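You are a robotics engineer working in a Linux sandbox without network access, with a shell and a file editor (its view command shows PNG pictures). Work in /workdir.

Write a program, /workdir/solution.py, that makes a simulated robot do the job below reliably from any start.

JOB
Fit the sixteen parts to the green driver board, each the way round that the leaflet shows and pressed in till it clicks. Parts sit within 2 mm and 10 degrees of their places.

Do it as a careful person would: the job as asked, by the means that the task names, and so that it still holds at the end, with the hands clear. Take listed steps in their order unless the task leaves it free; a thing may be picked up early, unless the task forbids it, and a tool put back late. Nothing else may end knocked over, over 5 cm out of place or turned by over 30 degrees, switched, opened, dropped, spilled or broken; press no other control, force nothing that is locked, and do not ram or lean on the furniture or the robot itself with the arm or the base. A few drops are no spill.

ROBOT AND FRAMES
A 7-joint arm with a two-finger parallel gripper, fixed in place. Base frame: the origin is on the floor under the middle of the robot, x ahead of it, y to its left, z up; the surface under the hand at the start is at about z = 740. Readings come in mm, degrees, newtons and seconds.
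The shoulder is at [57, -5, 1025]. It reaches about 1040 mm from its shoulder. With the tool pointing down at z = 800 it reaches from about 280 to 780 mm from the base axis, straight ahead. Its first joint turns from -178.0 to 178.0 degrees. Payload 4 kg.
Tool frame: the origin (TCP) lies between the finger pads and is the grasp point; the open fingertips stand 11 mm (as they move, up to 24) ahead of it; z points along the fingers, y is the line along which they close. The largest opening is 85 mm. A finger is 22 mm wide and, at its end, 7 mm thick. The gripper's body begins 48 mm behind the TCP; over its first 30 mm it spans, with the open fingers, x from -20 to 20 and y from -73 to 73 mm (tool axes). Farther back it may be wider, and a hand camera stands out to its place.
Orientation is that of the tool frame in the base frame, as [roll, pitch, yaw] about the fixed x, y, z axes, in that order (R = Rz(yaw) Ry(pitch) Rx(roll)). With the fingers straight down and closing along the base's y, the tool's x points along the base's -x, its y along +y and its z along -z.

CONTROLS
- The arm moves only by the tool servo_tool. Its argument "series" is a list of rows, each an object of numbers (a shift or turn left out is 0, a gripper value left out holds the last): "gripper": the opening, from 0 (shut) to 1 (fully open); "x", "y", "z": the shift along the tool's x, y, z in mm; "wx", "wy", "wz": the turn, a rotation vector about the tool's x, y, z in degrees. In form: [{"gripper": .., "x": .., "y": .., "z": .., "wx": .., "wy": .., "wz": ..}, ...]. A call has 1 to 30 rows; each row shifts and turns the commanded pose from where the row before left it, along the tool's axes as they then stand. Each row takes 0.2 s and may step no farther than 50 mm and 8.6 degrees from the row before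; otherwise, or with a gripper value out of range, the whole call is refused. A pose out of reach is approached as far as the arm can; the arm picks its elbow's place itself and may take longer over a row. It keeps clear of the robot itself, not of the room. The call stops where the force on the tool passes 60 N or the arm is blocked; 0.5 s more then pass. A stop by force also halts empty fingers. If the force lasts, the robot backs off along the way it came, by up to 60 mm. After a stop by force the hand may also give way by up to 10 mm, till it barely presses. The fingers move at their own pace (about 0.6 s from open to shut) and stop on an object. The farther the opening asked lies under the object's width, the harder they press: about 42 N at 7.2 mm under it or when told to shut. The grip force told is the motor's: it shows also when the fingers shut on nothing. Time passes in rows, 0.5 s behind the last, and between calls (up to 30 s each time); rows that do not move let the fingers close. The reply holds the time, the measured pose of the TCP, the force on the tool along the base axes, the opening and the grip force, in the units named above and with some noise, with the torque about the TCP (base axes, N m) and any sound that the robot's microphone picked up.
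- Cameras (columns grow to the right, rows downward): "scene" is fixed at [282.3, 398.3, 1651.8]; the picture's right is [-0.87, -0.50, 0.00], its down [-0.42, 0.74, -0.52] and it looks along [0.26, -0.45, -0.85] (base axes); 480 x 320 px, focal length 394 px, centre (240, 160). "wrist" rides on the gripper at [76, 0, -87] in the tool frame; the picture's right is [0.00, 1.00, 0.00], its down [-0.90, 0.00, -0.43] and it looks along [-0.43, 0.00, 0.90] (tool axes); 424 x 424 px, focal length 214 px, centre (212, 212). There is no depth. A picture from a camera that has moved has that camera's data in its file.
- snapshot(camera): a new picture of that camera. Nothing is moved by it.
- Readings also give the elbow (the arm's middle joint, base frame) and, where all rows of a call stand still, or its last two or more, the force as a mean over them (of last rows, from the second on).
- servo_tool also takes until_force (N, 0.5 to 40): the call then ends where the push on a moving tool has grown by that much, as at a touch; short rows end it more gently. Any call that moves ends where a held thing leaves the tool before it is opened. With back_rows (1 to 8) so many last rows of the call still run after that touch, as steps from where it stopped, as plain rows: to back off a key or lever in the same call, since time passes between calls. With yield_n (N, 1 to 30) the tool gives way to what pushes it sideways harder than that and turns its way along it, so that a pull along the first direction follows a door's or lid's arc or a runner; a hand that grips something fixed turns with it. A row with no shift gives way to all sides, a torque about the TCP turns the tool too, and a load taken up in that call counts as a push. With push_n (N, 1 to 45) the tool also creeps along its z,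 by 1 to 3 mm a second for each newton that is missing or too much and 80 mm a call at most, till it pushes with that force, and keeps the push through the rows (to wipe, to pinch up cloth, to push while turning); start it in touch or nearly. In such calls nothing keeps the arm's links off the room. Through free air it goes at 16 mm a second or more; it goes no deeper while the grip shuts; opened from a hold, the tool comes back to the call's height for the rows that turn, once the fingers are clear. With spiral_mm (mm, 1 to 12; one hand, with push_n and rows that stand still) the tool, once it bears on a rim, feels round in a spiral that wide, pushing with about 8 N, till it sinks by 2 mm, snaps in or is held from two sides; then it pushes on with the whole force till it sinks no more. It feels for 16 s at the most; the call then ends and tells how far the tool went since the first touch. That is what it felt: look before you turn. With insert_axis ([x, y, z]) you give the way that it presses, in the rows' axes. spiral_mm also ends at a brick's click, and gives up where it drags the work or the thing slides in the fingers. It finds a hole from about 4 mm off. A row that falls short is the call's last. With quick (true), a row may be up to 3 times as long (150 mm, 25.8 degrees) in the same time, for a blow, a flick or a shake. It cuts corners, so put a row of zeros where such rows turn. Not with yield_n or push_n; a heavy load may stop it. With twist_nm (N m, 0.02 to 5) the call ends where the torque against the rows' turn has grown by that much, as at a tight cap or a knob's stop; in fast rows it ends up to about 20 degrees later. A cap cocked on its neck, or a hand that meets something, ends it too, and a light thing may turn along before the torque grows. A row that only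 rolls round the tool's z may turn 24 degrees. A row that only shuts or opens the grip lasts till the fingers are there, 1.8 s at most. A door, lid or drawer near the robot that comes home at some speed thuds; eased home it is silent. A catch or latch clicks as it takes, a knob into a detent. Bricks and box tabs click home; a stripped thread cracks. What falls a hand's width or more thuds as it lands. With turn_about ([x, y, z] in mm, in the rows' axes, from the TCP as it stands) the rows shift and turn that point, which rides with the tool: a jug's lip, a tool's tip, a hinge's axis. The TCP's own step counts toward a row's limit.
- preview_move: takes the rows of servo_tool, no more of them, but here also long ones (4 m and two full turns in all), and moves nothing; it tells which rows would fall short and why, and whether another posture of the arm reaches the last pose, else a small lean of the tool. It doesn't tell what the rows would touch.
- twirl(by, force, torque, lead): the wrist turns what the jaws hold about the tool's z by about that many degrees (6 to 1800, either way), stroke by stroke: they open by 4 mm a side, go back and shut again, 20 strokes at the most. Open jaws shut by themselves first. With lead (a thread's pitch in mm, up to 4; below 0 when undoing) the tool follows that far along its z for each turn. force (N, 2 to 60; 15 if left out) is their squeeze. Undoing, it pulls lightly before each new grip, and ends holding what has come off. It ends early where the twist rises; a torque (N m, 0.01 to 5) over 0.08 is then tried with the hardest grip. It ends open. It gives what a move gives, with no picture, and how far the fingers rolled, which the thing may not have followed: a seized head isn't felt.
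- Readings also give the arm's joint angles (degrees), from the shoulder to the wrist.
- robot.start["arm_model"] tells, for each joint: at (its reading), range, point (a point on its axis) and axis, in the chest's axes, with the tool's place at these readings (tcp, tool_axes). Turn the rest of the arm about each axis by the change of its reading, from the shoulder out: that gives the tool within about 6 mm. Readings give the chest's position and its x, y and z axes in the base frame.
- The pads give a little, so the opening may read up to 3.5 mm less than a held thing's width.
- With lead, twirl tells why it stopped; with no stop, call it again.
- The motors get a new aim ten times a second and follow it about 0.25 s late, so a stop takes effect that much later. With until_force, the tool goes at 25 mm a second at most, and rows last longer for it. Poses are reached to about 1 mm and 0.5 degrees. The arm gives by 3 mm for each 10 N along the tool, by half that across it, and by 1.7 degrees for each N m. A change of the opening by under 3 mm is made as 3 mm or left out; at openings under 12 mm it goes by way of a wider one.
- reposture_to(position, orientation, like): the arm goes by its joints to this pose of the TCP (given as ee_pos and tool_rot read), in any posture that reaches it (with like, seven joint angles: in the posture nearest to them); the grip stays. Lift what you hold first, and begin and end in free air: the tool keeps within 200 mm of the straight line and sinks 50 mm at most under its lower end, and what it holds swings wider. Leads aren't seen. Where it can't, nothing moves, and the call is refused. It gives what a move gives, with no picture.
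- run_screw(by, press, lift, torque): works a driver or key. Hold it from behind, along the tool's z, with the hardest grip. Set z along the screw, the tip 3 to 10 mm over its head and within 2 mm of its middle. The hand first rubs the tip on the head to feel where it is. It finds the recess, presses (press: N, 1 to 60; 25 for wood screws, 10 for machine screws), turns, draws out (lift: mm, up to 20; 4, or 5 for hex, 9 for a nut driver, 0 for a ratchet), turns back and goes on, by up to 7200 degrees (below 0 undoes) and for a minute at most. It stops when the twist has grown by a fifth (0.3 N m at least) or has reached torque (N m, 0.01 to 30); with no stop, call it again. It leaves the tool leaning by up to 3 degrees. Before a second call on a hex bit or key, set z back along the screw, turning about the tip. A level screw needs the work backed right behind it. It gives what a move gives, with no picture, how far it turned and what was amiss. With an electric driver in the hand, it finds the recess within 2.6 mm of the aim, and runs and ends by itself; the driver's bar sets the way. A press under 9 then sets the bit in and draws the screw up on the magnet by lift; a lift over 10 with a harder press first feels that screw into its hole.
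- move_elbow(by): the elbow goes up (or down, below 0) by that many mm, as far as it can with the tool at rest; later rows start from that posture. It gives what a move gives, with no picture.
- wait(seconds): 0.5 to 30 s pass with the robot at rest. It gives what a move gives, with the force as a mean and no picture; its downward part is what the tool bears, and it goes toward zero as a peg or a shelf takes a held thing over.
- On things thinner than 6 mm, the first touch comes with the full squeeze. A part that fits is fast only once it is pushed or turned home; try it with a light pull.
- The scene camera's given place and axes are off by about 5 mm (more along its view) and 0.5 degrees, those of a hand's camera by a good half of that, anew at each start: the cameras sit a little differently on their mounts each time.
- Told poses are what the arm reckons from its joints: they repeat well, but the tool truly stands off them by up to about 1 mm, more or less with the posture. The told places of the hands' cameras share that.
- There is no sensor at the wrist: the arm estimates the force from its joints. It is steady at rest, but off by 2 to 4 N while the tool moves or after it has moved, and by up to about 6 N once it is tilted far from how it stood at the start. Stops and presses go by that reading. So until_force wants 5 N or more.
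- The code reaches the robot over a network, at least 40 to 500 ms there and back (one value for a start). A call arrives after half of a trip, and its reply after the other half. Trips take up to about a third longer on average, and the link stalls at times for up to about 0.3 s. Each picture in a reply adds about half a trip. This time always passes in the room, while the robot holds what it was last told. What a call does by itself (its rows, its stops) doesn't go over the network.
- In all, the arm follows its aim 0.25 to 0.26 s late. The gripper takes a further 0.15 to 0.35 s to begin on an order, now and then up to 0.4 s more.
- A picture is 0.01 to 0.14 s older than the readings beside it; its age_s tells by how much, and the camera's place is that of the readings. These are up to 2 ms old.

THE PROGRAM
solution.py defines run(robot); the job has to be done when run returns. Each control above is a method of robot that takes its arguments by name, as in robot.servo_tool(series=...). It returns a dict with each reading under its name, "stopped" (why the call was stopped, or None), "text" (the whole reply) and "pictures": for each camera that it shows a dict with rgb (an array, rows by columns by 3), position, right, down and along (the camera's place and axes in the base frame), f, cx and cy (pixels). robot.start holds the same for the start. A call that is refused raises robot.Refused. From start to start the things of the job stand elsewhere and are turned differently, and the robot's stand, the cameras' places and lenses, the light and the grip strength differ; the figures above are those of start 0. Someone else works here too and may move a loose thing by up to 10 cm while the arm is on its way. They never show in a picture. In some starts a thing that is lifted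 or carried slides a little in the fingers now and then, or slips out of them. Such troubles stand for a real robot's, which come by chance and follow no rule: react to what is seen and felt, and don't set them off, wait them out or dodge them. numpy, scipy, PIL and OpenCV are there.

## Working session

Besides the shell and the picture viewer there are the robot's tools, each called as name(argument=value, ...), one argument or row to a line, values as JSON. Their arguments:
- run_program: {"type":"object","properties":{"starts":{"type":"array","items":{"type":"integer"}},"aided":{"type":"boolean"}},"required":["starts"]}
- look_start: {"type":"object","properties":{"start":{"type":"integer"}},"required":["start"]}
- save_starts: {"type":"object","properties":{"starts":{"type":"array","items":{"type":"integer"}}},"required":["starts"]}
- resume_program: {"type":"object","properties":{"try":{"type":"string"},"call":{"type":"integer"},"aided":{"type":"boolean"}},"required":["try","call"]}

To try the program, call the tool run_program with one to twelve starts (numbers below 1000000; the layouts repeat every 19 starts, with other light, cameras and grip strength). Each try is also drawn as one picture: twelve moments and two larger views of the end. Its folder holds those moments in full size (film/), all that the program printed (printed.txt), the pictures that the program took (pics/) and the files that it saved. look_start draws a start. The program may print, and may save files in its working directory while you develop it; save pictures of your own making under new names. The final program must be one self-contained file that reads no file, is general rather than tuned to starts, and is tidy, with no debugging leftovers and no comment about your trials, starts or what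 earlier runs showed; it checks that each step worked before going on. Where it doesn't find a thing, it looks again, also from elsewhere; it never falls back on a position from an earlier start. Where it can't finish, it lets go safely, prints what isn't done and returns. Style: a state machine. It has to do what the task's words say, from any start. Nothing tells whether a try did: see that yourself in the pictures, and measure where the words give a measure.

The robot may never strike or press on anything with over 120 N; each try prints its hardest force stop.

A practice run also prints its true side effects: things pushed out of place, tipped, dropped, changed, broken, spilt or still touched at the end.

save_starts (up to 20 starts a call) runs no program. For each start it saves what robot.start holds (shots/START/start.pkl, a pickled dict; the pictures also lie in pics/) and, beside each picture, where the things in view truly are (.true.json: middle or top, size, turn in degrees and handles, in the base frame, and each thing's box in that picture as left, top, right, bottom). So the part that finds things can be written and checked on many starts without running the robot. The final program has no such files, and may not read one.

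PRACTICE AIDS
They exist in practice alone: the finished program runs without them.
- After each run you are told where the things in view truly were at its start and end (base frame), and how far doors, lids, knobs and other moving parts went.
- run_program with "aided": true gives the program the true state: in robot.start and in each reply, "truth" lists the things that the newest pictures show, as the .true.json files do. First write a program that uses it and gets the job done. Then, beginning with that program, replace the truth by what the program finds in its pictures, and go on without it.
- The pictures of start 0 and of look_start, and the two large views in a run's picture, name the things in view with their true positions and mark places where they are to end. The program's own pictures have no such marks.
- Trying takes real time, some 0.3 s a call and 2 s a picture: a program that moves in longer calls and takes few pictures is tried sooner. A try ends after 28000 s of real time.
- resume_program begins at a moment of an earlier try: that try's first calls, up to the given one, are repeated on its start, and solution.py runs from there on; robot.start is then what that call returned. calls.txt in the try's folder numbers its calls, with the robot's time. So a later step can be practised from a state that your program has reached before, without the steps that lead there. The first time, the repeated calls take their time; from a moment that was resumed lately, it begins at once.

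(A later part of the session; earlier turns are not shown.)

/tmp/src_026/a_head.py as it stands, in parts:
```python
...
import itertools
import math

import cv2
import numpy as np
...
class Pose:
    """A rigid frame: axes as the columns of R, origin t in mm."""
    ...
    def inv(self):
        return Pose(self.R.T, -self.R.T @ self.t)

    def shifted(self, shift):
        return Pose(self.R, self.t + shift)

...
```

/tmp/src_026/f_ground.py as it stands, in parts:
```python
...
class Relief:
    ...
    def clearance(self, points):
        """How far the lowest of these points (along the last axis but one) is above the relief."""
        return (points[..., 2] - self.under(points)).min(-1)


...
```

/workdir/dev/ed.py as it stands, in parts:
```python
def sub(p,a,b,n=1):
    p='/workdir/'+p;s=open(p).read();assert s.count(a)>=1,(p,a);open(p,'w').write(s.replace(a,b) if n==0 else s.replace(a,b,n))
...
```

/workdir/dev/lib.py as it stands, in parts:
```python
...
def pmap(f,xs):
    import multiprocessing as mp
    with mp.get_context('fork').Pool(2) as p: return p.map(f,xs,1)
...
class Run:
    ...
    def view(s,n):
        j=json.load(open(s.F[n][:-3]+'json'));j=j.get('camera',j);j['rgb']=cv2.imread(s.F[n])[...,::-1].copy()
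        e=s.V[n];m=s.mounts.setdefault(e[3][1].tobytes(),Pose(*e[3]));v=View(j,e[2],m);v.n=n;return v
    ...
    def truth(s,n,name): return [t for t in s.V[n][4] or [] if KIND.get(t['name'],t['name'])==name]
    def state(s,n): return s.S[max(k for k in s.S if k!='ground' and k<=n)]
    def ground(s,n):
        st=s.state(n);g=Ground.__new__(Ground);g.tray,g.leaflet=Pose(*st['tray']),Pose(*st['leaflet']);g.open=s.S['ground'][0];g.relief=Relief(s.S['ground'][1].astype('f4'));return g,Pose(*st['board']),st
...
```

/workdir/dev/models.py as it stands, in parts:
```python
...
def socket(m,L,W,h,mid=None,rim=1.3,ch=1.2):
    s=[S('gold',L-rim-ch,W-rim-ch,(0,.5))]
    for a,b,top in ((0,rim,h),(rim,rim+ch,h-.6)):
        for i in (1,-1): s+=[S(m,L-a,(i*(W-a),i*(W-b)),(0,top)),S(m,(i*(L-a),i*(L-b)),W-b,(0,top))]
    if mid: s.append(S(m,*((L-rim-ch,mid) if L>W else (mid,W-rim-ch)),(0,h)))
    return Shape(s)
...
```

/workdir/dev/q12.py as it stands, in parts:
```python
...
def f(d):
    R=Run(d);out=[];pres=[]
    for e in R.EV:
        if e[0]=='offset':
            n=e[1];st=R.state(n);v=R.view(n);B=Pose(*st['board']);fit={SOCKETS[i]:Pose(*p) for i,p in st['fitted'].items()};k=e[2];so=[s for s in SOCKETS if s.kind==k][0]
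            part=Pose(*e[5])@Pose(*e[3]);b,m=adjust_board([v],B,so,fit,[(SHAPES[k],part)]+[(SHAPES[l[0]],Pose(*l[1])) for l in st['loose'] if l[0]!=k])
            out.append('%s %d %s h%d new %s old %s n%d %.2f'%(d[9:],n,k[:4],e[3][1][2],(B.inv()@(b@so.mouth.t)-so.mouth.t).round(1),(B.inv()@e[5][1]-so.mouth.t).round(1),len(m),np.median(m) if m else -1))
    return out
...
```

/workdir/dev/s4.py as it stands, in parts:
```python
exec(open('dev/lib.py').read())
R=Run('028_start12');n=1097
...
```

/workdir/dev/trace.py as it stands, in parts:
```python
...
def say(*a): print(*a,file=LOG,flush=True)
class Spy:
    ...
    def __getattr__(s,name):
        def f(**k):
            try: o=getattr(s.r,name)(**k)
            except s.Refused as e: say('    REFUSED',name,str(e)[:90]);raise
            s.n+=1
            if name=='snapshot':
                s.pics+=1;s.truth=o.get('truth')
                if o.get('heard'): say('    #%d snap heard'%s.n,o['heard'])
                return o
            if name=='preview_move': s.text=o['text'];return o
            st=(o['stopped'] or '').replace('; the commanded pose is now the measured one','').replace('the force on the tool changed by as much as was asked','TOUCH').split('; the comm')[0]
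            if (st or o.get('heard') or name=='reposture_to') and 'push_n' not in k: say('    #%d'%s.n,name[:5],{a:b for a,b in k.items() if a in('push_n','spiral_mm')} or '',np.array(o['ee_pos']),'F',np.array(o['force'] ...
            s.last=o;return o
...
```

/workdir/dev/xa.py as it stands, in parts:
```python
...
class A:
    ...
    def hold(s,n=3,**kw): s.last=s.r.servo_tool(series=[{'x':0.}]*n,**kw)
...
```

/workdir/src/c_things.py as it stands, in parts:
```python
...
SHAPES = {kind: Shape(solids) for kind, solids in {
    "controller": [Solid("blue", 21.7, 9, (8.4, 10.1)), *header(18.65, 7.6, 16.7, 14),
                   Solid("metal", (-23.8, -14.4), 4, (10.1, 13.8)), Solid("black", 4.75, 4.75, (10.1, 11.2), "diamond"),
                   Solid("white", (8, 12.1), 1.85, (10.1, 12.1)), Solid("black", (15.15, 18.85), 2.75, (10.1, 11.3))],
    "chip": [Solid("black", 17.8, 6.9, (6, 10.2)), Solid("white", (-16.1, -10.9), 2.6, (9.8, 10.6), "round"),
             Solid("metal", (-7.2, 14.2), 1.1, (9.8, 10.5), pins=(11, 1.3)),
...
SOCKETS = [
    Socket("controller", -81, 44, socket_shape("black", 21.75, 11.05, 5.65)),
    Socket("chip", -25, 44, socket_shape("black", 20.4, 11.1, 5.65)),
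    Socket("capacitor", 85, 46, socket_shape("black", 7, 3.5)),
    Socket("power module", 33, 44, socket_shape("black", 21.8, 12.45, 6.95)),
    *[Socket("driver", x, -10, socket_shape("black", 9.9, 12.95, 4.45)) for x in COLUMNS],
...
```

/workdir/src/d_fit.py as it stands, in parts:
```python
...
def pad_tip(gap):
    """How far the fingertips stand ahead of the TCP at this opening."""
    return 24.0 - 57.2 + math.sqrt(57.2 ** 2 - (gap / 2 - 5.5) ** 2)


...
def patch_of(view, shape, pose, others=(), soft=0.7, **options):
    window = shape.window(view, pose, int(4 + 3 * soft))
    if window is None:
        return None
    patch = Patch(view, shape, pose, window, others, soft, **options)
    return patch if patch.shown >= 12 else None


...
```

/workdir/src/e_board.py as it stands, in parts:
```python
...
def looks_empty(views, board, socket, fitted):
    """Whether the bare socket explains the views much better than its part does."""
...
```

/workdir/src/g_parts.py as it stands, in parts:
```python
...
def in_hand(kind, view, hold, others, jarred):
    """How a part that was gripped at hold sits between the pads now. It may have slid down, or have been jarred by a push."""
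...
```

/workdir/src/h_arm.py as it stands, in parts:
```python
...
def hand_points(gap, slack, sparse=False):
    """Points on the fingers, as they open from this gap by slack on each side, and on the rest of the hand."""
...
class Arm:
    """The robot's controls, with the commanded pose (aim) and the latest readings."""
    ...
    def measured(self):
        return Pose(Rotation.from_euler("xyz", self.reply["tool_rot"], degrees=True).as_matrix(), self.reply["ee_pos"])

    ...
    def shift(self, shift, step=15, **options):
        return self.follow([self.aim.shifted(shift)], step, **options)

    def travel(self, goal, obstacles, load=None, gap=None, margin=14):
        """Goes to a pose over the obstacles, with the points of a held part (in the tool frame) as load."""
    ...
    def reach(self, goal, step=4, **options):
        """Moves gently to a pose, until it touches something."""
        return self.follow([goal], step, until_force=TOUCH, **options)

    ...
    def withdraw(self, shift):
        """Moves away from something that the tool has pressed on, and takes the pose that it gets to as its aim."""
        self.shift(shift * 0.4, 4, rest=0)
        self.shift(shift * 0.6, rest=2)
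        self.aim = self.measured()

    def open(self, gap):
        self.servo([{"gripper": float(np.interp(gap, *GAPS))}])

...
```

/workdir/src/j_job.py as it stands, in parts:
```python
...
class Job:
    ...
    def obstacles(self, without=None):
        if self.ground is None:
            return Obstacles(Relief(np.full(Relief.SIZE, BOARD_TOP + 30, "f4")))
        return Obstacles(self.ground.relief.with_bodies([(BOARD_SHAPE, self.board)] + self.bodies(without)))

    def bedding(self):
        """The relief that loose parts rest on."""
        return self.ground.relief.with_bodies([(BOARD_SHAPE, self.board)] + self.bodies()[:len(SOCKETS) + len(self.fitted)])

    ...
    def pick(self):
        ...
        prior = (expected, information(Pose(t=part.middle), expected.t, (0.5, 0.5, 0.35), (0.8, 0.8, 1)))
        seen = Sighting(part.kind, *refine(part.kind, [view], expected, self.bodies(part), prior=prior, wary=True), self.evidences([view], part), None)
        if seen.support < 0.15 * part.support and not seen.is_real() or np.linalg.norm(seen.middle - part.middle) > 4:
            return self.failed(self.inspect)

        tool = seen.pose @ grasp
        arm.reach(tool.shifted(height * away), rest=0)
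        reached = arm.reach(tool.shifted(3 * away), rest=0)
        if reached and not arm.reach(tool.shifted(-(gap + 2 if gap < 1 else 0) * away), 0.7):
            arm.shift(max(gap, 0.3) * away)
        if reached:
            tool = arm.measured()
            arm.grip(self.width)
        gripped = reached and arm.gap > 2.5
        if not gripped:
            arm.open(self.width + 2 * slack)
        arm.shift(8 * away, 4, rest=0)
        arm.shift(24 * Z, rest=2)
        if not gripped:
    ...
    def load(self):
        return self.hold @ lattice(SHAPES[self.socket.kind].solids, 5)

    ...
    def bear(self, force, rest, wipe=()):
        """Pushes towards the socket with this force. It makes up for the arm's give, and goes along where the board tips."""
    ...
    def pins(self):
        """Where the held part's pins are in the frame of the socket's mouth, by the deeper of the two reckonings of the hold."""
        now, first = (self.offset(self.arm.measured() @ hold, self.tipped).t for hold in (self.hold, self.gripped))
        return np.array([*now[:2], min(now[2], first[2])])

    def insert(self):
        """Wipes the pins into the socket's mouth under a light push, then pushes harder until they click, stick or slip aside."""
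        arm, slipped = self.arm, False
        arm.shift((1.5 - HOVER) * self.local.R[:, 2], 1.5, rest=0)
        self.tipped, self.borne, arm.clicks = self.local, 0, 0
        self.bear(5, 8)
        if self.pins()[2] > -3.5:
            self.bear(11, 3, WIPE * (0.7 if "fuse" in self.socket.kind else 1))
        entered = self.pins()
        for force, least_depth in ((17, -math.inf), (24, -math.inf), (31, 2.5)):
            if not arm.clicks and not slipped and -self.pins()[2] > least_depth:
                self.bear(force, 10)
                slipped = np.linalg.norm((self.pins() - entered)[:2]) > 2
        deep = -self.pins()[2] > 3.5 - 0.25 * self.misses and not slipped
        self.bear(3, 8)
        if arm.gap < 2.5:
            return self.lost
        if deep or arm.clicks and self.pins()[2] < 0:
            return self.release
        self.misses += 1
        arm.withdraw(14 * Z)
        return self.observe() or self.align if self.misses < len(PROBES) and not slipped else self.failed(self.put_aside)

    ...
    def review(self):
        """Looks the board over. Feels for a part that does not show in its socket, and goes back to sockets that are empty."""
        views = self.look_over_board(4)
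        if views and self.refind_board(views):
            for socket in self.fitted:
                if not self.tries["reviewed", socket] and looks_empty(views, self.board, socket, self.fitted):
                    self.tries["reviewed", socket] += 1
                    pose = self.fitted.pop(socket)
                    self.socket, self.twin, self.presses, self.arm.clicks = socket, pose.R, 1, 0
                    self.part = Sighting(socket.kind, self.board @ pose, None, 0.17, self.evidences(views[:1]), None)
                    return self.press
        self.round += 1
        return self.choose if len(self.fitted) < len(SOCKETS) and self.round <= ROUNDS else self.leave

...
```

View /workdir/pics/t.png

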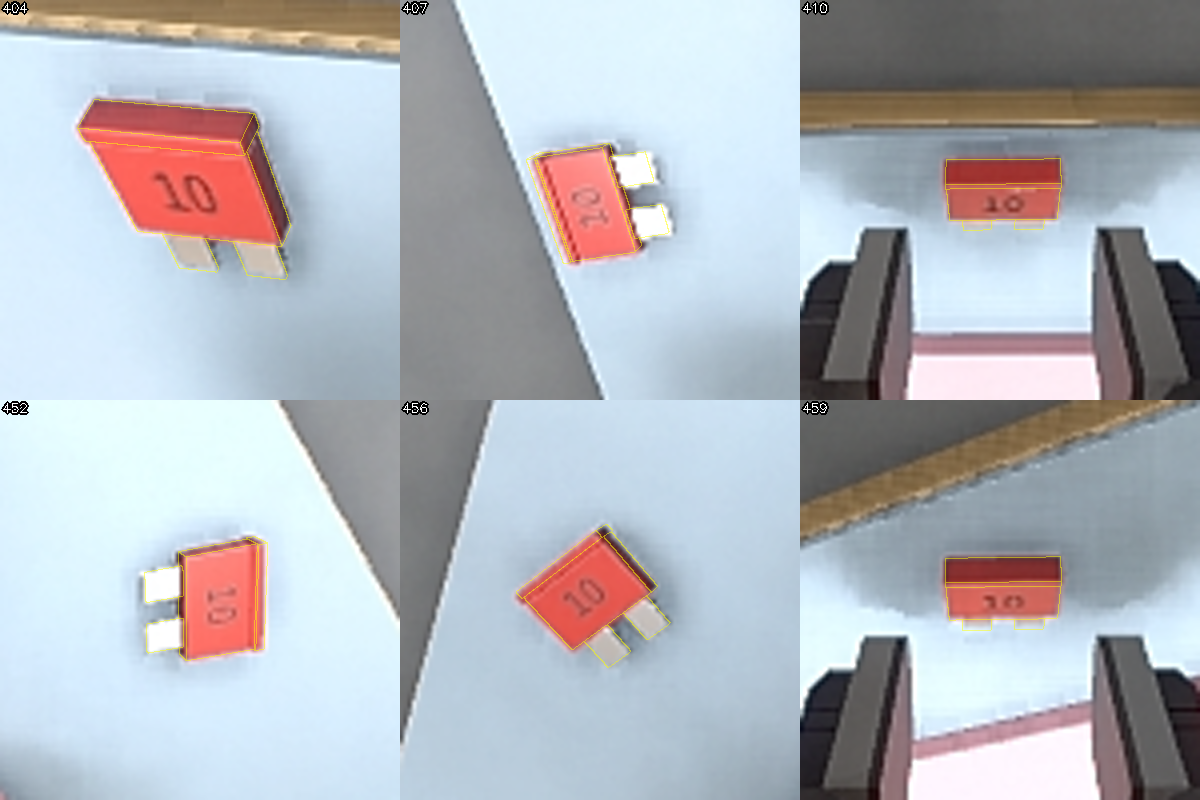

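```bash
cd /workdir
grep -n "clicks" src/*.py | cut -c1-170; grep -n "def refine" -A30 src/g_parts.py; grep -n "def pad_tip" -A6 src/*.py; grep -h "heard" runs/029_start4/printed.txt | head
```

```text
src/h_arm.py:149:        self.aim, self.mount, self.clicks = self.measured(), Pose(), 0
src/h_arm.py:159:        self.clicks += "snap" in str(reply.get("heard"))
src/j_job.py:412:        self.arm.clicks = self.presses = 0
src/j_job.py:433:        self.tipped, self.borne, arm.clicks = self.local, 0, 0
src/j_job.py:439:            if not arm.clicks and not slipped and -self.pins()[2] > least_depth:
src/j_job.py:446:        if deep or arm.clicks and self.pins()[2] < 0:
src/j_job.py:464:        pose = Pose(self.twin, socket.home.t if arm.clicks else socket.mouth.t - 3 * Z)
src/j_job.py:465:        if arm.clicks:
src/j_job.py:467:        if self.track_board(views, [(SHAPES[kind], self.board @ pose)] * (not arm.clicks)):
src/j_job.py:471:        if arm.clicks:
src/j_job.py:514:                if not arm.clicks:
src/j_job.py:538:                    self.socket, self.twin, self.presses, self.arm.clicks = socket, pose.R, 1, 0
286:def refine(kind, views, pose, others=(), softs=(1.6, 1.2, 0.9, 0.7, 0.7), prior=None, wary=False):
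287-    """Fits the part's faces to the views. Gives the pose, its information matrix and the misfit.
288-
289-    prior is a pose and its information matrix, for twists about that pose's origin.
290-    """
291-    for soft in softs:
292-        matrix, vector, misfits = np.diag([0.3] * 3 + [60.0] * 3), np.zeros(6), []
293-        if prior:
294-            matrix = matrix + prior[1]
295-            vector += prior[1] @ twist_to(pose, prior[0])
296-        for view in views:
297-            if patch := patch_of(view, SHAPES[kind], pose, others, soft, stiffness=1 + 3 * soft ** 2):
298-                a, b = patch.equations(wary)
299-                matrix, vector = matrix + a, vector + b
300-                misfits.append(patch.misfit)
301-        pose = pose.nudged(np.linalg.solve(matrix, vector))
302-    return pose, matrix, float(np.mean(misfits or [9]))
303-
304-
305-def lead(sightings):
306-    """By what share the best sighting beats the next one that lies another way round."""
307-    best = sightings[0]
308-    return min([(best.rating - s.rating) / best.scale for s in sightings if not s.matches(best, 25)], default=1)
309-
310-
311-def in_hand(kind, view, hold, others, jarred):
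312-    """How a part that was gripped at hold sits between the pads now. It may have slid down, or have been jarred by a push."""
313-    tool, pose = view.tool, view.tool @ hold
314-    shift, angle = (0.6, 4) if jarred else (0.3, 1.2)
315-    spread = np.linalg.inv(information(tool @ Pose(t=(0, 0, pad_tip(view.gap) - 4)), pose.t, (shift, 0.3, shift), (1, angle, 1)))
316-    sliding = np.r_[1.2 * (Z - tool.R[2, 1] * tool.R[:, 1]), 0, 0, 0]
src/d_fit.py:7:def pad_tip(gap):
src/d_fit.py-8-    """How far the fingertips stand ahead of the TCP at this opening."""
src/d_fit.py-9-    return 24.0 - 57.2 + math.sqrt(57.2 ** 2 - (gap / 2 - 5.5) ** 2)
src/d_fit.py-10-
src/d_fit.py-11-
src/d_fit.py-12-def pad_shape(gap):
src/d_fit.py-13-    """The two finger pads in the tool frame, as they show in pictures."""
```

```bash
cd /workdir && cat src/d_fit.py
```

```text
# --------------------------------------------------------------------------- pictures and pose fitting

CAMERA_IN_TOOL = Pose(np.array([[0, 1, 0], [-0.9026, 0, -0.4305], [-0.4305, 0, 0.9026]]).T, (76, 0, -87))
PALETTE = np.array(list(COLOURS.values()), "f4")


def pad_tip(gap):
    """How far the fingertips stand ahead of the TCP at this opening."""
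    return 24.0 - 57.2 + math.sqrt(57.2 ** 2 - (gap / 2 - 5.5) ** 2)


def pad_shape(gap):
    """The two finger pads in the tool frame, as they show in pictures."""
    g, x, z = gap / 2, (-10.95, 9.55), (pad_tip(gap) - 36.4, pad_tip(gap) - 0.4)
    return Shape(pair(lambda s: [Solid("black", x, (s * g, s * (g + 2.25)), z), Solid("grey", x, (s * (g + 2.25), s * (g + 7.8)), z)]))


def link_shape(gap):
    """The links behind the pads and the palm, as far as the wrist camera can see them."""
    g, tip = gap / 2, pad_tip(gap)
    return Shape([Solid("black", 20, 40, (-70, -46)),
                  *pair(lambda s: [Solid("black", 8, (s * (g + 7.6), s * (g + 15)), (tip - 45, tip - 7)),
                                   Solid("black", 20, (s * (g + 2), s * (g + 30)), (tip - 55, tip - 36)),
                                   Solid("black", 20, (s * g / 2, s * 75), (-70, tip - 46))])])


@functools.lru_cache(64)
def finger_depths(gap, mount, f, size):
    """The depth of the gripper in each pixel of a wrist picture."""
    lens = Lens(CAMERA_IN_TOOL @ mount, f, size)
    return np.minimum(*(shape(gap).draw(lens, Pose(), (0, 0, *size))[1] for shape in (pad_shape, link_shape)))


class Lens:
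    """A pinhole camera."""

    def __init__(self, camera, f, size):
        self.camera, self.f, self.size, self.centre = camera, f, size, np.array(size) / 2

    def project(self, points):
        q = (points - self.camera.t) @ self.camera.R
        return q[..., :2] / np.maximum(q[..., 2:], 1e-3) * self.f + self.centre, q[..., 2]

    def rays(self, uv):
        """Directions, of depth 1, through these pixel positions."""
        xy = (np.asarray(uv, float) - self.centre) / self.f
        return xy @ self.camera.R[:, :2].T + self.camera.R[:, 2]

    def on_level(self, uv, z):
        rays = self.rays(uv)
        return self.camera.t + rays * (z - self.camera.t[2]) / rays[..., 2:]


class View(Lens):
    """A wrist picture; mount is the camera's true pose in its told frame."""

    def __init__(self, picture, gap, mount=Pose()):
        u, _, vt = np.linalg.svd(np.c_[picture["right"], picture["down"], picture["along"]])
        self.told, self.rgb = Pose(u @ vt, picture["position"]), np.asarray(picture["rgb"])
        super().__init__(self.told, picture["f"], self.rgb.shape[1::-1])
        self.centre = np.array([picture["cx"], picture["cy"]])
        self.tool, self.gap = self.told @ CAMERA_IN_TOOL.inv(), gap
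        self.remount(mount)

    def remount(self, mount):
        self.mount, self.camera = mount, self.told @ mount
        self.fingers = finger_depths(round(self.gap), mount, self.f, self.size)

    def nearest(self, bodies, window, fingers=True):
        """The depth, in a window, of the nearest of the fingers and these shapes at their poses."""
        depth = self.fingers[window[1]:window[3], window[0]:window[2]] + (0 if fingers else np.inf)
        for shape, pose in bodies:
            if shape.may_cover(self, pose, window):
                depth = np.minimum(depth, shape.draw(self, pose, window)[1])
        return depth


def blur(image, sigma):
    return cv2.GaussianBlur(image, (0, 0), sigma, borderType=cv2.BORDER_REPLICATE).reshape(image.shape)


def grow(mask, pixels):
    disc = cv2.getStructuringElement(cv2.MORPH_ELLIPSE, (2 * pixels + 1,) * 2)
    return cv2.dilate(mask.astype("u1"), disc) > 0


class Patch:
    """A shape drawn over its part of a picture, with the colours of faces and backdrop fitted to the picture."""

    LENS_BLUR = 0.45

    def __init__(self, view, shape, pose, window, others=(), soft=0.7, fine=2, stiffness=1.0, fingers=True):
        left, top, right, bottom = self.window = window
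        self.view, self.shape, self.pose, self.fine = view, shape, pose, fine
        self.sigma = math.hypot(soft, self.LENS_BLUR)
        crop = np.s_[top:bottom, left:right]
        raw = view.rgb[crop].astype("f4")
        self.seen = blur(raw, soft)
        reach = int(round(1 + 1.5 * soft))

        label, depth = shape.draw(view, pose, window, fine)
        self.faces = np.unique(label[label >= 0])
        self.shares = self.spread(label)
        self.cover = self.shares.sum(2)
        depth = depth.reshape(bottom - top, fine, right - left, fine).min((1, 3))
        body = np.isfinite(depth)
        self.depth = np.where(body, depth, cv2.erode(depth, np.ones((2 * reach + 3,) * 2, "u1")))

        other = view.nearest(others, window, fingers)
        hidden = grow(other < np.where(body, depth - 0.5, self.depth + 12), reach - 1)
        self.used = grow(body, reach) & ~hidden & np.isfinite(self.depth)
        self.shown = float(self.cover[~hidden].sum())
        if self.shown < 12:
            return

        outside = (~grow(body, reach - 1) & ~hidden).astype("f4")[..., None]
        sums = np.dstack([raw * outside, outside])
        sums = blur(sums, 1.3 * soft + 0.3) + 0.01 * blur(sums, 3 * soft + 1) + 1e-5 * sums.mean((0, 1))
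        self.backdrop = sums[..., :3] / (sums[..., 3:] + 1e-12)

        shares = self.shares[self.used]
        target = (self.seen - (1 - self.cover[..., None]) * self.backdrop)[self.used]
        nominal = PALETTE[shape.material[self.faces]]
        nominal = nominal * (0.85 + 0.15 * (shape.normals[self.faces] @ pose.R[2]))[:, None].astype("f4")
        guess = shares @ nominal
        nominal *= np.clip((guess * target).sum() / ((guess * guess).sum() + 1e-6), 0.6, 2)
        self.solver = np.linalg.inv(shares.T @ shares + stiffness * np.eye(len(nominal), dtype="f4"))
        self.colours = self.solver @ (shares.T @ target + stiffness * nominal)
        self.error = target - shares @ self.colours
        self.weight = 1 / (1 + (self.error ** 2).sum(1) / 30 ** 2)
        self.misfit = -float(np.log(self.weight).mean())

    def spread(self, label):
        """The share that each visible face has in each pixel, blurred like the picture."""
        rows, columns = np.nonzero(label >= 0)
        height, width, count = label.shape[0] // self.fine, label.shape[1] // self.fine, max(len(self.faces), 1)
        face = np.minimum(np.searchsorted(self.faces, label[rows, columns]), count - 1)
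        index = (rows // self.fine * width + columns // self.fine) * count + face
        shares = np.bincount(index, minlength=height * width * count).astype("f4") / self.fine ** 2
        return blur(shares.reshape(height, width, count), self.sigma)

    def slopes(self):
        """How the drawn pixels change with a twist of the pose: an array of pixels x colours x 6."""
        painted = self.shares @ self.colours
        rows, columns = np.nonzero(self.used)
        gradient = []
        for dx, dy in ((1, 0), (0, 1)):
            of_paint, of_cover = (cv2.Sobel(a, cv2.CV_32F, dx, dy, ksize=1, scale=0.5)[rows, columns] for a in (painted, self.cover))
            gradient.append(of_paint - of_cover[:, None] * self.backdrop[rows, columns])
        view, depth = self.view, self.depth[rows, columns][:, None]
        uv = np.c_[columns + self.window[0], rows + self.window[1]] + 0.5
        xy = (uv - view.centre) / view.f
        arm = view.camera.t + view.rays(uv) * depth - self.pose.t
        self.centre = self.pose.t + arm.mean(0)
        slopes = 0
        for axis in (0, 1):
            shift = (view.camera.R[:, axis] - xy[:, axis:axis + 1] * view.camera.R[:, 2]) * view.f / depth
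            slopes = slopes - gradient[axis][:, :, None] * np.hstack([shift, np.cross(arm, shift)])[:, None, :]
        return slopes

    def equations(self, wary=False):
        """Normal equations of the twist, scaled so that their inverse is roughly a covariance.

        Wary ones do not trust what the picture tells about distance and lean, which shading falsifies.
        """
        slopes, shares = self.slopes().reshape(-1, 18), self.shares[self.used]
        slopes = slopes - shares @ (self.solver @ (shares.T @ slopes))
        weighted = (slopes * (self.weight / 30 ** 2)[:, None]).reshape(-1, 6)
        matrix, vector = weighted.T @ slopes.reshape(-1, 6), weighted.T @ self.error.ravel()
        if wary:
            sight = Pose(swing(Z, self.centre - self.view.camera.t), self.centre)
            damping = np.eye(6) + matrix @ np.linalg.inv(information(sight, self.pose.t, (0.12, 0.12, 3), (5, 5, 0.6)))
            matrix, vector = np.linalg.solve(damping, matrix), np.linalg.solve(damping, vector)
        return matrix, vector


def patch_of(view, shape, pose, others=(), soft=0.7, **options):
    window = shape.window(view, pose, int(4 + 3 * soft))
    if window is None:
        return None
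    patch = Patch(view, shape, pose, window, others, soft, **options)
    return patch if patch.shown >= 12 else None


def lever(origin, point):
    """Turns a twist about origin into the same twist about point."""
    matrix = np.eye(6)
    matrix[:3, 3:] = -skew(point - origin)
    return matrix


def information(frame, origin, shifts, angles):
    """The information matrix, for twists about origin, of these deviations along and about the axes of frame."""
    chain = np.kron(np.eye(2), frame.R.T) @ lever(origin, frame.t)
    return chain.T @ np.diag(1 / np.r_[shifts, np.radians(angles)] ** 2) @ chain


def twist_to(pose, goal):
    return np.r_[goal.t - pose.t, np.radians(turn_of(goal.R @ pose.R.T))]
```

```bash
cd /workdir && cat > dev/s6.py <<'E'
exec(open('dev/lib.py').read())
def one(dd):
    R=Run(dd[5:]);out=[]
    for e in R.EV:
        if e[0]=='hand' and 'fuse' in e[2]:
            n=e[1];v=R.view(n);G,B,st=R.ground(n);hold=Pose(*e[4]);kind=e[2]
            bodies=[(k.shape,B@k.mouth) for k in SOCKETS]+[(SHAPES[SOCKETS[i].kind],B@Pose(*p)) for i,p in st['fitted'].items()]
            tr=R.truth(n,kind);s=''
            for d in (0,-3.5,-7):
                h=in_hand(kind,v,hold@Pose(t=d*Z),bodies,False);p=patch_of(v,SHAPES[kind],v.tool@h,bodies,0.7,stiffness=2.5)
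                m=SHAPES[kind].middle;sh=(hold.inv()@h@m-m)
                s+=' | %4.1f %4.1f m%.2f'%(sh[1],sh[2],p.misfit if p else 9)
            if tr: s+=' true %s'%((v.tool@hold).inv()@np.array(tr[0]['centre'])-m).round(0)[1:]
            out.append('%s %d %s'%(dd[-2:],n,kind[0])+s)
    return '\n'.join(out)
print('\n'.join(pmap(one,sorted(glob.glob('runs/02[89]*')))))
E
python3 dev/s6.py
```

```text
multiprocessing.pool.RemoteTraceback: 
"""
Traceback (most recent call last):
  File "/workdir/dev/s6.py", line 6, in one
    n=e[1];v=R.view(n);G,B,st=R.ground(n);hold=Pose(*e[4]);kind=e[2]
             ~~~~~~^^^
  File "<string>", line 76, in view
TypeError: 'NoneType' object is not subscriptable
"""

The above exception was the direct cause of the following exception:

Traceback (most recent call last):
  File "/workdir/dev/s6.py", line 16, in <module>
    print('\n'.join(pmap(one,sorted(glob.glob('runs/02[89]*')))))
                    ~~~~^^^^^^^^^^^^^^^^^^^^^^^^^^^^^^^^^^^^^^^
  File "<string>", line 38, in pmap
TypeError: 'NoneType' object is not subscriptable
```

```bash
cd /workdir && sed -i "s/if e\[0\]=='hand' and 'fuse' in e\[2\]:/if e[0]=='hand' and 'fuse' in e[2] and R.F.get(e[1]) and os.path.exists(R.F[e[1]]):/" dev/s6.py && python3 dev/s6.py; ls runs/028_start12/pics | wc -l
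```

```text
12 1006 y | -0.6 -0.2 m0.35 |  3.8 -3.0 m0.39 |  1.0 -7.1 m0.90
12 1010 y | -0.0 -0.3 m0.13 |  0.1 -2.0 m0.39 |  0.2 -6.0 m0.67
12 1012 y | -0.0 -0.4 m0.17 |  0.0 -3.2 m0.48 |  0.1 -4.2 m0.73
12 1049 r |  2.8 -0.6 m0.39 | -2.3 -2.9 m0.38 | -3.6 -6.3 m0.98 true [ 1. -1.]
12 1053 r |  0.1 -1.5 m0.19 | -0.1 -1.8 m0.18 | -0.3 -4.4 m0.49 true [ 0. -2.]
12 1055 r |  0.1 -1.8 m0.11 | -0.1 -1.9 m0.10 | -0.3 -3.5 m0.20 true [ 0. -2.]
14 926 y | -0.8  0.1 m0.49 | -4.1 -2.2 m0.77 | -1.9 -6.9 m1.09
14 929 y |  0.0  0.9 m0.43 | -0.1  0.2 m0.34 | -0.1 -6.8 m1.05
14 931 y |  0.0  0.5 m0.30 | -0.1  0.2 m0.32 | -0.1 -8.1 m1.09
14 967 r | -2.8 -0.5 m0.74 | -0.3 -3.6 m0.60 |  4.9 -6.0 m0.58 true [-3. -1.]
14 970 r |  0.1  0.1 m0.84 |  0.0 -3.0 m0.43 |  0.3 -4.0 m0.60 true [-4. -2.]
14 972 r | -0.1 -2.2 m0.51 |  0.0 -3.1 m0.40 |  0.2 -3.9 m0.48 true [-4. -3.]
14 974 r | -0.0 -1.3 m0.68 |  0.0 -3.5 m0.45 |  0.2 -4.3 m0.60 true [-4. -3.]
14 1029 r |  0.2  0.1 m0.21 | -2.9 -2.9 m0.28 | -0.2 -7.1 m0.36 true [-1.  1.]
14 1032 r | -0.5  0.1 m0.10 | -4.7 -2.1 m0.16 |  1.1 -7.4 m0.23 true [-1.  1.]
14 1060 r | -1.1  0.5 m0.79 | -2.3 -2.9 m1.33 | -3.2 -6.5 m1.12 true [-1.  1.]
14 1063 r |  0.0  1.5 m0.32 | -0.1 -2.5 m1.15 | -0.1 -7.2 m1.36 true [-1.  1.]
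14 1065 r | -0.0  1.5 m0.26 | -0.1 -2.2 m0.83 |  0.0 -9.6 m1.00 true [-1.  1.]
15 940 y | -2.0  0.0 m0.49 | -0.3 -3.5 m0.49 |  1.3 -7.0 m0.50
15 979 y | -0.1  0.0 m0.33 | -0.9 -3.5 m0.37 | -1.7 -6.9 m0.44
15 983 y | -0.0  0.5 m0.23 | -0.4 -1.3 m0.26 | -0.8 -3.4 m0.37
15 986 y | -0.1  0.5 m0.20 | -0.4 -1.3 m0.24 | -1.0 -3.1 m0.27
15 1022 r | -0.9  0.1 m0.49 | -0.1 -3.5 m0.44 |  0.7 -7.0 m0.46 true [-1. -1.]
15 1025 r | -0.4 -1.2 m0.38 | -0.1 -3.4 m0.39 |  0.2 -5.5 m0.41 true [-1. -1.]
15 1028 r | -0.4 -1.1 m0.29 | -0.1 -3.3 m0.30 |  0.3 -5.4 m0.35 true [-1. -1.]
17 709 y | -0.8 -0.1 m1.28 | -1.5 -3.5 m0.69 |  0.1 -6.9 m0.67
17 713 y |  0.3  1.6 m1.02 | -0.3 -5.8 m0.51 |  0.0 -6.7 m0.49
17 716 y |  0.4  2.8 m0.38 | -0.4 -5.9 m0.53 | -0.0 -6.7 m0.52
17 941 r | -0.2  0.4 m0.68 | -1.7 -2.7 m1.25 | -2.0 -6.9 m1.25 true [-1.  1.]
17 945 r | -0.0  0.3 m0.29 |  0.0 -2.2 m1.21 | -0.1 -6.9 m1.68 true [0. 0.]
17 947 r | -0.0  0.6 m0.22 | -0.0 -2.0 m1.07 |  0.0 -9.7 m1.44 true [-0.  1.]
t3 927 y | -0.0  0.2 m0.30 | -1.4 -0.6 m0.46 | -0.3 -6.9 m0.98 true [-0.  0.]
t3 930 y |  0.1  0.2 m0.29 |  0.2 -0.3 m0.38 |  0.0 -7.2 m0.67 true [ 0. -0.]
t3 955 y |  0.0 -1.2 m0.82 | -0.1 -3.9 m1.03 | -0.1 -7.5 m1.04 true [-1. -1.]
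t3 959 y | -0.0 -0.4 m0.50 | -0.1 -2.8 m0.63 | -0.1 -6.9 m0.86 true [-0. -1.]
t3 996 y | -0.1 -0.0 m0.90 | -0.1 -2.8 m0.95 |  0.1 -7.3 m0.82 true [0. 0.]
t3 1000 y | -0.2  0.2 m0.54 | -0.2  0.0 m0.55 |  0.0 -9.0 m0.49 true [ 0. -0.]
t3 1002 y | -0.1  0.2 m0.49 | -0.0 -0.2 m0.52 |  0.1 -10.6 m0.40 true [0. 0.]
t3 1082 r | -0.7 -0.1 m0.37 |  4.2 -2.4 m0.50 |  1.3 -6.9 m1.20 true [-0. -1.]
t3 1087 r | -0.0  0.0 m0.31 |  0.1 -0.6 m0.36 |  0.0 -8.1 m1.18 true [ 0. -1.]
t3 1090 r | -0.0 -0.5 m0.15 |  0.1 -0.7 m0.15 |  0.1 -7.9 m0.74 true [ 0. -0.]
t5 833 y | -0.4  0.2 m0.46 | -2.1 -3.0 m0.93 | -1.5 -6.9 m1.11
t5 837 y | -0.0  0.3 m0.38 | -0.1 -0.3 m0.41 | -0.2 -6.5 m1.34
t5 839 y | -0.0  0.6 m0.40 | -0.1 -0.2 m0.37 | -0.1 -7.8 m1.22
t5 884 r | -2.6 -0.5 m0.61 |  2.8 -2.7 m0.64 |  0.5 -7.1 m1.24 true [-1. -1.]
t5 894 r | -0.1 -1.0 m0.34 |  0.1 -1.6 m0.30 |  0.1 -7.2 m0.72 true [-1. -1.]
t5 897 r | -0.1 -1.5 m0.30 |  0.1 -1.7 m0.29 |  0.0 -8.0 m0.90 true [-2. -1.]
t4 376 r | -1.5 -0.3 m0.46 |  3.8 -2.6 m0.47 |  0.7 -6.9 m1.24 true [-1.  1.]
t4 379 r | -0.0 -0.7 m0.42 |  0.1 -0.9 m0.43 |  0.1 -7.0 m1.09 true [-1. -1.]
t4 381 r | -0.0 -1.0 m0.26 |  0.1 -1.4 m0.29 | -0.0 -9.7 m0.50 true [-2. -1.]
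t7 467 r |  0.4  0.0 m0.49 | -1.3 -3.5 m1.23 | -1.0 -7.0 m0.38 true [ 1. -8.]
t7 472 r |  0.1  0.3 m0.69 | -0.2 -5.6 m1.13 | -0.2 -8.4 m0.34 true [-0. -9.]
t7 476 r |  0.1 -0.2 m0.38 |  0.4 -1.5 m0.50 | -0.3 -9.0 m0.33 true [-0. -9.]
1276
```

```bash
cd /workdir && cat > /tmp/e.py <<'E'
exec(open('dev/ed.py').read())
sub('src/a_head.py','import math\n','import math\nimport re\n')
h='src/h_arm.py';j='src/j_job.py'
sub(h,'''        self.aim, self.mount, self.clicks = self.measured(), Pose(), 0
''','''        self.aim, self.mount = self.measured(), Pose()
        self.clicked, self.pops = False, []
''')
sub(h,'''        self.clicks += "snap" in str(reply.get("heard"))
''','''        """Notes whether the part at hand has clicked in and stayed so, and where any other part has popped out."""
        for sound in re.findall("snap|pop", str(reply.get("heard"))):
            if sound == "pop" and not self.clicked:
                self.pops.append(self.aim @ (0, 0, pad_tip(self.gap)))
            self.clicked = sound == "snap"
''')
sub(j,'''        if reached and not arm.reach(tool.shifted(-(gap + 2 if gap < 1 else 0) * away), 0.7):
            arm.shift(max(gap, 0.3) * away)
''','''        feels_ground = gap < (3 if "fuse" in part.kind else 1)
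        if reached and not arm.reach(tool.shifted(-(gap + 2.5) * feels_ground * away), 0.7):
            arm.shift(0.3 * away)
''')
sub(j,"self.arm.clicks = self.presses = 0","self.arm.clicked, self.presses = False, 0")
sub(j,"self.tipped, self.borne, arm.clicks = self.local, 0, 0","self.tipped, self.borne, arm.clicked = self.local, 0, False")
sub(j,'''        self.bear(3, 8)
        if arm.gap < 2.5:''','''        self.bear(7, 8)
        if arm.gap < 2.5:''')
sub(j,"arm.clicks and self.pins()[2] < 0","arm.clicked and self.pins()[2] < 3.5")
sub(j,'''        pose = Pose(self.twin, socket.home.t if arm.clicks else socket.mouth.t - 3 * Z)
        if arm.clicks:
''','''        clicked, arm.clicked = arm.clicked, False
        pose = Pose(self.twin, socket.home.t if clicked else socket.mouth.t - 3 * Z)
        if clicked:
''')
sub(j,"* (not arm.clicks))","* (not clicked))")
sub(j,'''        if arm.clicks:
            return self.choose''','''        if clicked:
            return self.choose''')
sub(j,'''                if not self.tries["reviewed", socket] and looks_empty(views, self.board, socket, self.fitted):
''','''                shaken = any(np.linalg.norm(place - self.board @ socket.mouth.t) < 55 for place in self.arm.pops)
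                if not self.tries["reviewed", socket] and (shaken or looks_empty(views, self.board, socket, self.fitted)):
''')
sub(j,"self.socket, self.twin, self.presses, self.arm.clicks = socket, pose.R, 1, 0","self.socket, self.twin, self.presses = socket, pose.R, 1")
sub(j,"Feels for a part that does not show in its socket,","Feels for a part that does not show in its socket or may have popped out,")
sub(j,"arm.clicks","arm.clicked",0)
E
python3 /tmp/e.py; grep -n "click" src/*.py | cut -c1-160; ls runs/029_start4; cat >> dev/trace.py <<'E'
_grip=Arm.grip
def _g(arm,width):
    L=sys._getframe(1).f_locals;t=arm.measured();ob=L['obstacles']
    say('      at grip: planned gap %.1f now %.1f sunk %.1f/%.1f'%(L['gap'],ob.exact.clearance(t@hand_points(round(arm.gap,1),0)[0]),L['sunk'],L['self'].bedding().clearance(L['seen'].pose@L['part'].shape.tips)))
    _grip(arm,width)
Arm.grip=_g
E
sed -i "s/if (st or o.get('heard') or name=='reposture_to') and 'push_n' not in k:/if (st or o.get('heard') or name=='reposture_to') and 'push_n' not in k or k.get('push_n') and any(f.name=='drag' for f in traceback.extract_stack(limit=6)):/" dev/trace.py
cat > dev/h_drop.py <<'E'
DONE=collections.Counter()
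SPOT={'red fuse':(67,44),'chip':(-60,16),'plug':(54,-30),'driver':(-10,18),'yellow fuse':(-40,-33)}
def HOOK(job,state):
    if state is None: return None
    k=job.socket and job.socket.kind;arm=job.arm
    if state.__name__=='weigh' and not DONE['drop',k]:
        DONE['drop',k]=1;load=job.load();ob=job.obstacles()
        tool=Pose(arm.aim.R,job.board@(*SPOT[k],-7)-(arm.aim.R@load.mean(0))*(1,1,0)+Z*(12-(load@arm.aim.R[2]).min()))
        if arm.travel(tool.shifted(14*Z),ob,load): arm.reach(tool)
        arm.open(arm.gap+14);arm.withdraw(35*Z);say('INJECTED DROP');return job.lost
    if state.__name__=='pick' and DONE['drop',k] and not DONE['drag',k]:
        DONE['drag',k]=1;return job.drag
    if state.__name__=='choose':
        for i in (0,2,3,5,6,7,9,10,11,14,15): job.tries[SOCKETS[i]]=999
    if state.__name__=='review': return job.leave
    return state
E
dev/build.sh "BUDGET=1800" "$(cat dev/h_drop.py)"
```

```text
src/h_arm.py:150:        self.clicked, self.pops = False, []
src/h_arm.py:160:        """Notes whether the part at hand has clicked in and stayed so, and where any other part has popped out."""
src/h_arm.py:162:            if sound == "pop" and not self.clicked:
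src/h_arm.py:164:            self.clicked = sound == "snap"
src/j_job.py:413:        self.arm.clicked, self.presses = False, 0
src/j_job.py:431:        """Wipes the pins into the socket's mouth under a light push, then pushes harder until they click, stick or slip aside."""
src/j_job.py:434:        self.tipped, self.borne, arm.clicked = self.local, 0, False
src/j_job.py:440:            if not arm.clicked and not slipped and -self.pins()[2] > least_depth:
src/j_job.py:447:        if deep or arm.clicked and self.pins()[2] < 3.5:
src/j_job.py:461:        """Checks the board's place. A part that has clicked is fitted; any other is looked at: it stands proud or has fallen over."""
src/j_job.py:465:        clicked, arm.clicked = arm.clicked, False
src/j_job.py:466:        pose = Pose(self.twin, socket.home.t if clicked else socket.mouth.t - 3 * Z)
src/j_job.py:467:        if clicked:
src/j_job.py:469:        if self.track_board(views, [(SHAPES[kind], self.board @ pose)] * (not clicked)):
src/j_job.py:473:        if clicked:
src/j_job.py:516:                if not arm.clicked:
src/j_job.py:526:        """The part is as deep as it goes, though no click was heard."""
calls.txt
ev.pkl
film
film.png
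pics
printed.txt
solution.py
x.txt
2431 solution.py
```

run_program(
  starts=[6,7,10],
  aided=true,
)

```text
start 6: the program ran to its end; ended at 1889 s after 1222 calls; force stops 0; side effects: none; picture: runs/030_start6/film.png
truly, at the start (base frame, mm): driver board middle [566.0, 57.0, 760.0], turned 20.0 degrees; controller module middle [771.0, 145.0, 756.0], turned 154.0 degrees; pulse timer chip middle [664.0, 399.0, 745.0], turned 131.0 degrees; power module middle [756.0, 33.0, 759.0], turned 34.0 degrees; capacitor middle [617.0, -91.0, 757.0], turned 85.0 degrees; motor driver middle [842.0, 204.0, 747.0], turned -165.0 degrees; terminal plug middle [661.0, 258.0, 765.0], turned 86.0 degrees; motor driver middle [790.0, 250.0, 759.0], turned -80.0 degrees; terminal plug middle [631.0, 277.0, 765.0], turned 154.0 degrees; motor driver middle [510.0, 200.0, 759.0], turned 86.0 degrees; terminal plug middle [579.0, 351.0, 759.0], turned 76.0 degrees; motor driver middle [532.0, 313.0, 762.0], turned 102.0 degrees; terminal plug middle [521.0, 258.0, 759.0], turned -163.0 degrees; relay middle [676.0, -128.0, 765.0], turned -58.0 degrees; red fuse middle [514.0, -147.0, 751.0], turned 26.0 degrees; relay middle [528.0, -226.0, 765.0], turned -124.0 degrees
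truly, at the end (base frame, mm): driver board middle [563.0, 56.0, 760.0], turned 19.0 degrees; controller module middle [771.0, 145.0, 756.0], turned 154.0 degrees; pulse timer chip middle [524.0, 90.0, 771.0], turned 19.0 degrees; power module middle [756.0, 33.0, 759.0], turned 34.0 degrees; motor driver middle [481.0, 18.0, 775.0], turned 18.0 degrees; terminal plug middle [661.0, 258.0, 765.0], turned 86.0 degrees; motor driver middle [790.0, 250.0, 759.0], turned -80.0 degrees; terminal plug middle [631.0, 277.0, 765.0], turned 154.0 degrees; motor driver middle [551.0, 70.0, 775.0], turned 86.0 degrees; terminal plug middle [579.0, 351.0, 759.0], turned 76.0 degrees; motor driver middle [541.0, -111.0, 759.0], turned -25.0 degrees; red fuse middle [621.0, 91.0, 775.0], turned -161.0 degrees; relay middle [528.0, -226.0, 765.0], turned -124.0 degrees; yellow fuse middle [648.0, 100.0, 776.0], turned 19.0 degrees; driver project board middle [655.0, 15.0, 751.0], turned -90.0 degrees; leaflet middle [961.0, 50.0, 873.0], turned -86.0 degrees
Not fitted: controller, capacitor, power module, driver, driver, driver, plug, plug, plug, relay, relay.
MB 387 fitted 5 calls 1222 pics 314 real 1860 cpu 179 sim 1888 fails {1: 1, 4: 4, 8: 2, 12: 2, 13: 4}

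start 7: the program ran to its end; ended at 1528 s after 998 calls; force stops 0; side effects: none; picture: runs/030_start7/film.png
truly, at the start (base frame, mm): driver board middle [590.0, 88.0, 761.0], turned 24.0 degrees; controller module middle [663.0, 280.0, 762.0], turned -65.0 degrees; pulse timer chip middle [658.0, 429.0, 750.0], turned -86.0 degrees; power module middle [743.0, -79.0, 759.0], turned 3.0 degrees; capacitor middle [729.0, -276.0, 757.0], turned 180.0 degrees; motor driver middle [782.0, 207.0, 759.0], turned -126.0 degrees; terminal plug middle [783.0, 337.0, 755.0], turned 95.0 degrees; motor driver middle [715.0, 398.0, 763.0], turned -172.0 degrees; terminal plug middle [570.0, 328.0, 765.0], turned -123.0 degrees; motor driver middle [487.0, 364.0, 747.0], turned -120.0 degrees; terminal plug middle [473.0, 300.0, 750.0], turned -107.0 degrees; motor driver middle [620.0, 408.0, 759.0], turned -53.0 degrees; terminal plug middle [524.0, 379.0, 759.0], turned -173.0 degrees; relay middle [761.0, 1.0, 765.0], turned -69.0 degrees; red fuse middle [521.0, -126.0, 751.0], turned -90.0 degrees; relay middle [646.0, -230.0, 771.0], turned 7.0 degrees
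truly, at the end (base frame, mm): driver board middle [590.0, 88.0, 761.0], turned 24.0 degrees; controller module middle [663.0, 280.0, 762.0], turned -65.0 degrees; pulse timer chip middle [549.0, 117.0, 773.0], turned 24.0 degrees; power module middle [743.0, -79.0, 759.0], turned 3.0 degrees; capacitor middle [729.0, -276.0, 757.0], turned 180.0 degrees; motor driver middle [512.0, 42.0, 777.0], turned 24.0 degrees; terminal plug middle [530.0, 1.0, 776.0], turned 24.0 degrees; motor driver middle [715.0, 398.0, 763.0], turned -172.0 degrees; terminal plug middle [570.0, 328.0, 765.0], turned -123.0 degrees; motor driver middle [576.0, 94.0, 773.0], turned -113.0 degrees; terminal plug middle [652.0, 81.0, 776.0], turned -106.0 degrees; motor driver middle [620.0, 408.0, 759.0], turned -53.0 degrees; terminal plug middle [524.0, 379.0, 759.0], turned -173.0 degrees; relay middle [761.0, 1.0, 765.0], turned -69.0 degrees; red fuse middle [644.0, 127.0, 776.0], turned -157.0 degrees; relay middle [646.0, -230.0, 771.0], turned 7.0 degrees
Not fitted: controller, capacitor, power module, driver, driver, driver, plug, plug, plug, relay, relay.
MB 386 fitted 5 calls 998 pics 263 real 1467 cpu 157 sim 1528 fails {1: 1, 4: 1, 8: 1, 12: 5, 13: 1}

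start 10: the program ran to its end; ended at 1332 s after 888 calls; force stops 0; side effects: none; picture: runs/030_start10/film.png
truly, at the start (base frame, mm): driver board middle [587.0, -12.0, 760.0], turned -166.0 degrees; controller module middle [740.0, 166.0, 762.0], turned -84.0 degrees; pulse timer chip middle [649.0, 254.0, 760.0], turned -83.0 degrees; power module middle [749.0, -245.0, 765.0], turned 0.0 degrees; capacitor middle [658.0, -322.0, 763.0], turned 24.0 degrees; motor driver middle [794.0, 163.0, 759.0], turned 107.0 degrees; terminal plug middle [778.0, 194.0, 759.0], turned 168.0 degrees; motor driver middle [705.0, 309.0, 759.0], turned 141.0 degrees; terminal plug middle [597.0, 285.0, 765.0], turned 21.0 degrees; motor driver middle [598.0, 159.0, 765.0], turned -16.0 degrees; terminal plug middle [505.0, 156.0, 759.0], turned -133.0 degrees; motor driver middle [474.0, 221.0, 750.0], turned 170.0 degrees; terminal plug middle [523.0, 204.0, 759.0], turned 43.0 degrees; relay middle [793.0, 63.0, 765.0], turned 25.0 degrees; red fuse middle [644.0, -336.0, 757.0], turned 119.0 degrees; relay middle [630.0, -187.0, 765.0], turned -15.0 degrees
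truly, at the end (base frame, mm): driver board middle [587.0, -12.0, 760.0], turned -166.0 degrees; controller module middle [740.0, 166.0, 762.0], turned -84.0 degrees; pulse timer chip middle [623.0, -49.0, 772.0], turned -166.0 degrees; power module middle [749.0, -245.0, 765.0], turned 0.0 degrees; capacitor middle [658.0, -322.0, 763.0], turned 23.0 degrees; motor driver middle [794.0, 163.0, 759.0], turned 107.0 degrees; terminal plug middle [526.0, 4.0, 774.0], turned 168.0 degrees; motor driver middle [705.0, 309.0, 759.0], turned 141.0 degrees; motor driver middle [672.0, 19.0, 777.0], turned -166.0 degrees; terminal plug middle [661.0, 63.0, 776.0], turned -166.0 degrees; motor driver middle [474.0, 221.0, 750.0], turned 170.0 degrees; relay middle [793.0, 63.0, 765.0], turned 25.0 degrees; red fuse middle [526.0, -42.0, 774.0], turned 14.0 degrees; relay middle [630.0, -187.0, 765.0], turned -15.0 degrees; yellow fuse middle [499.0, -49.0, 774.0], turned -166.0 degrees; driver project board middle [655.0, -35.0, 751.0], turned -90.0 degrees
Not fitted: controller, capacitor, power module, driver, driver, driver, plug, plug, plug, relay, relay.
MB 378 fitted 5 calls 885 pics 246 real 1250 cpu 110 sim 1331 fails {1: 1, 4: 2, 8: 1, 12: 1, 13: 1}
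```

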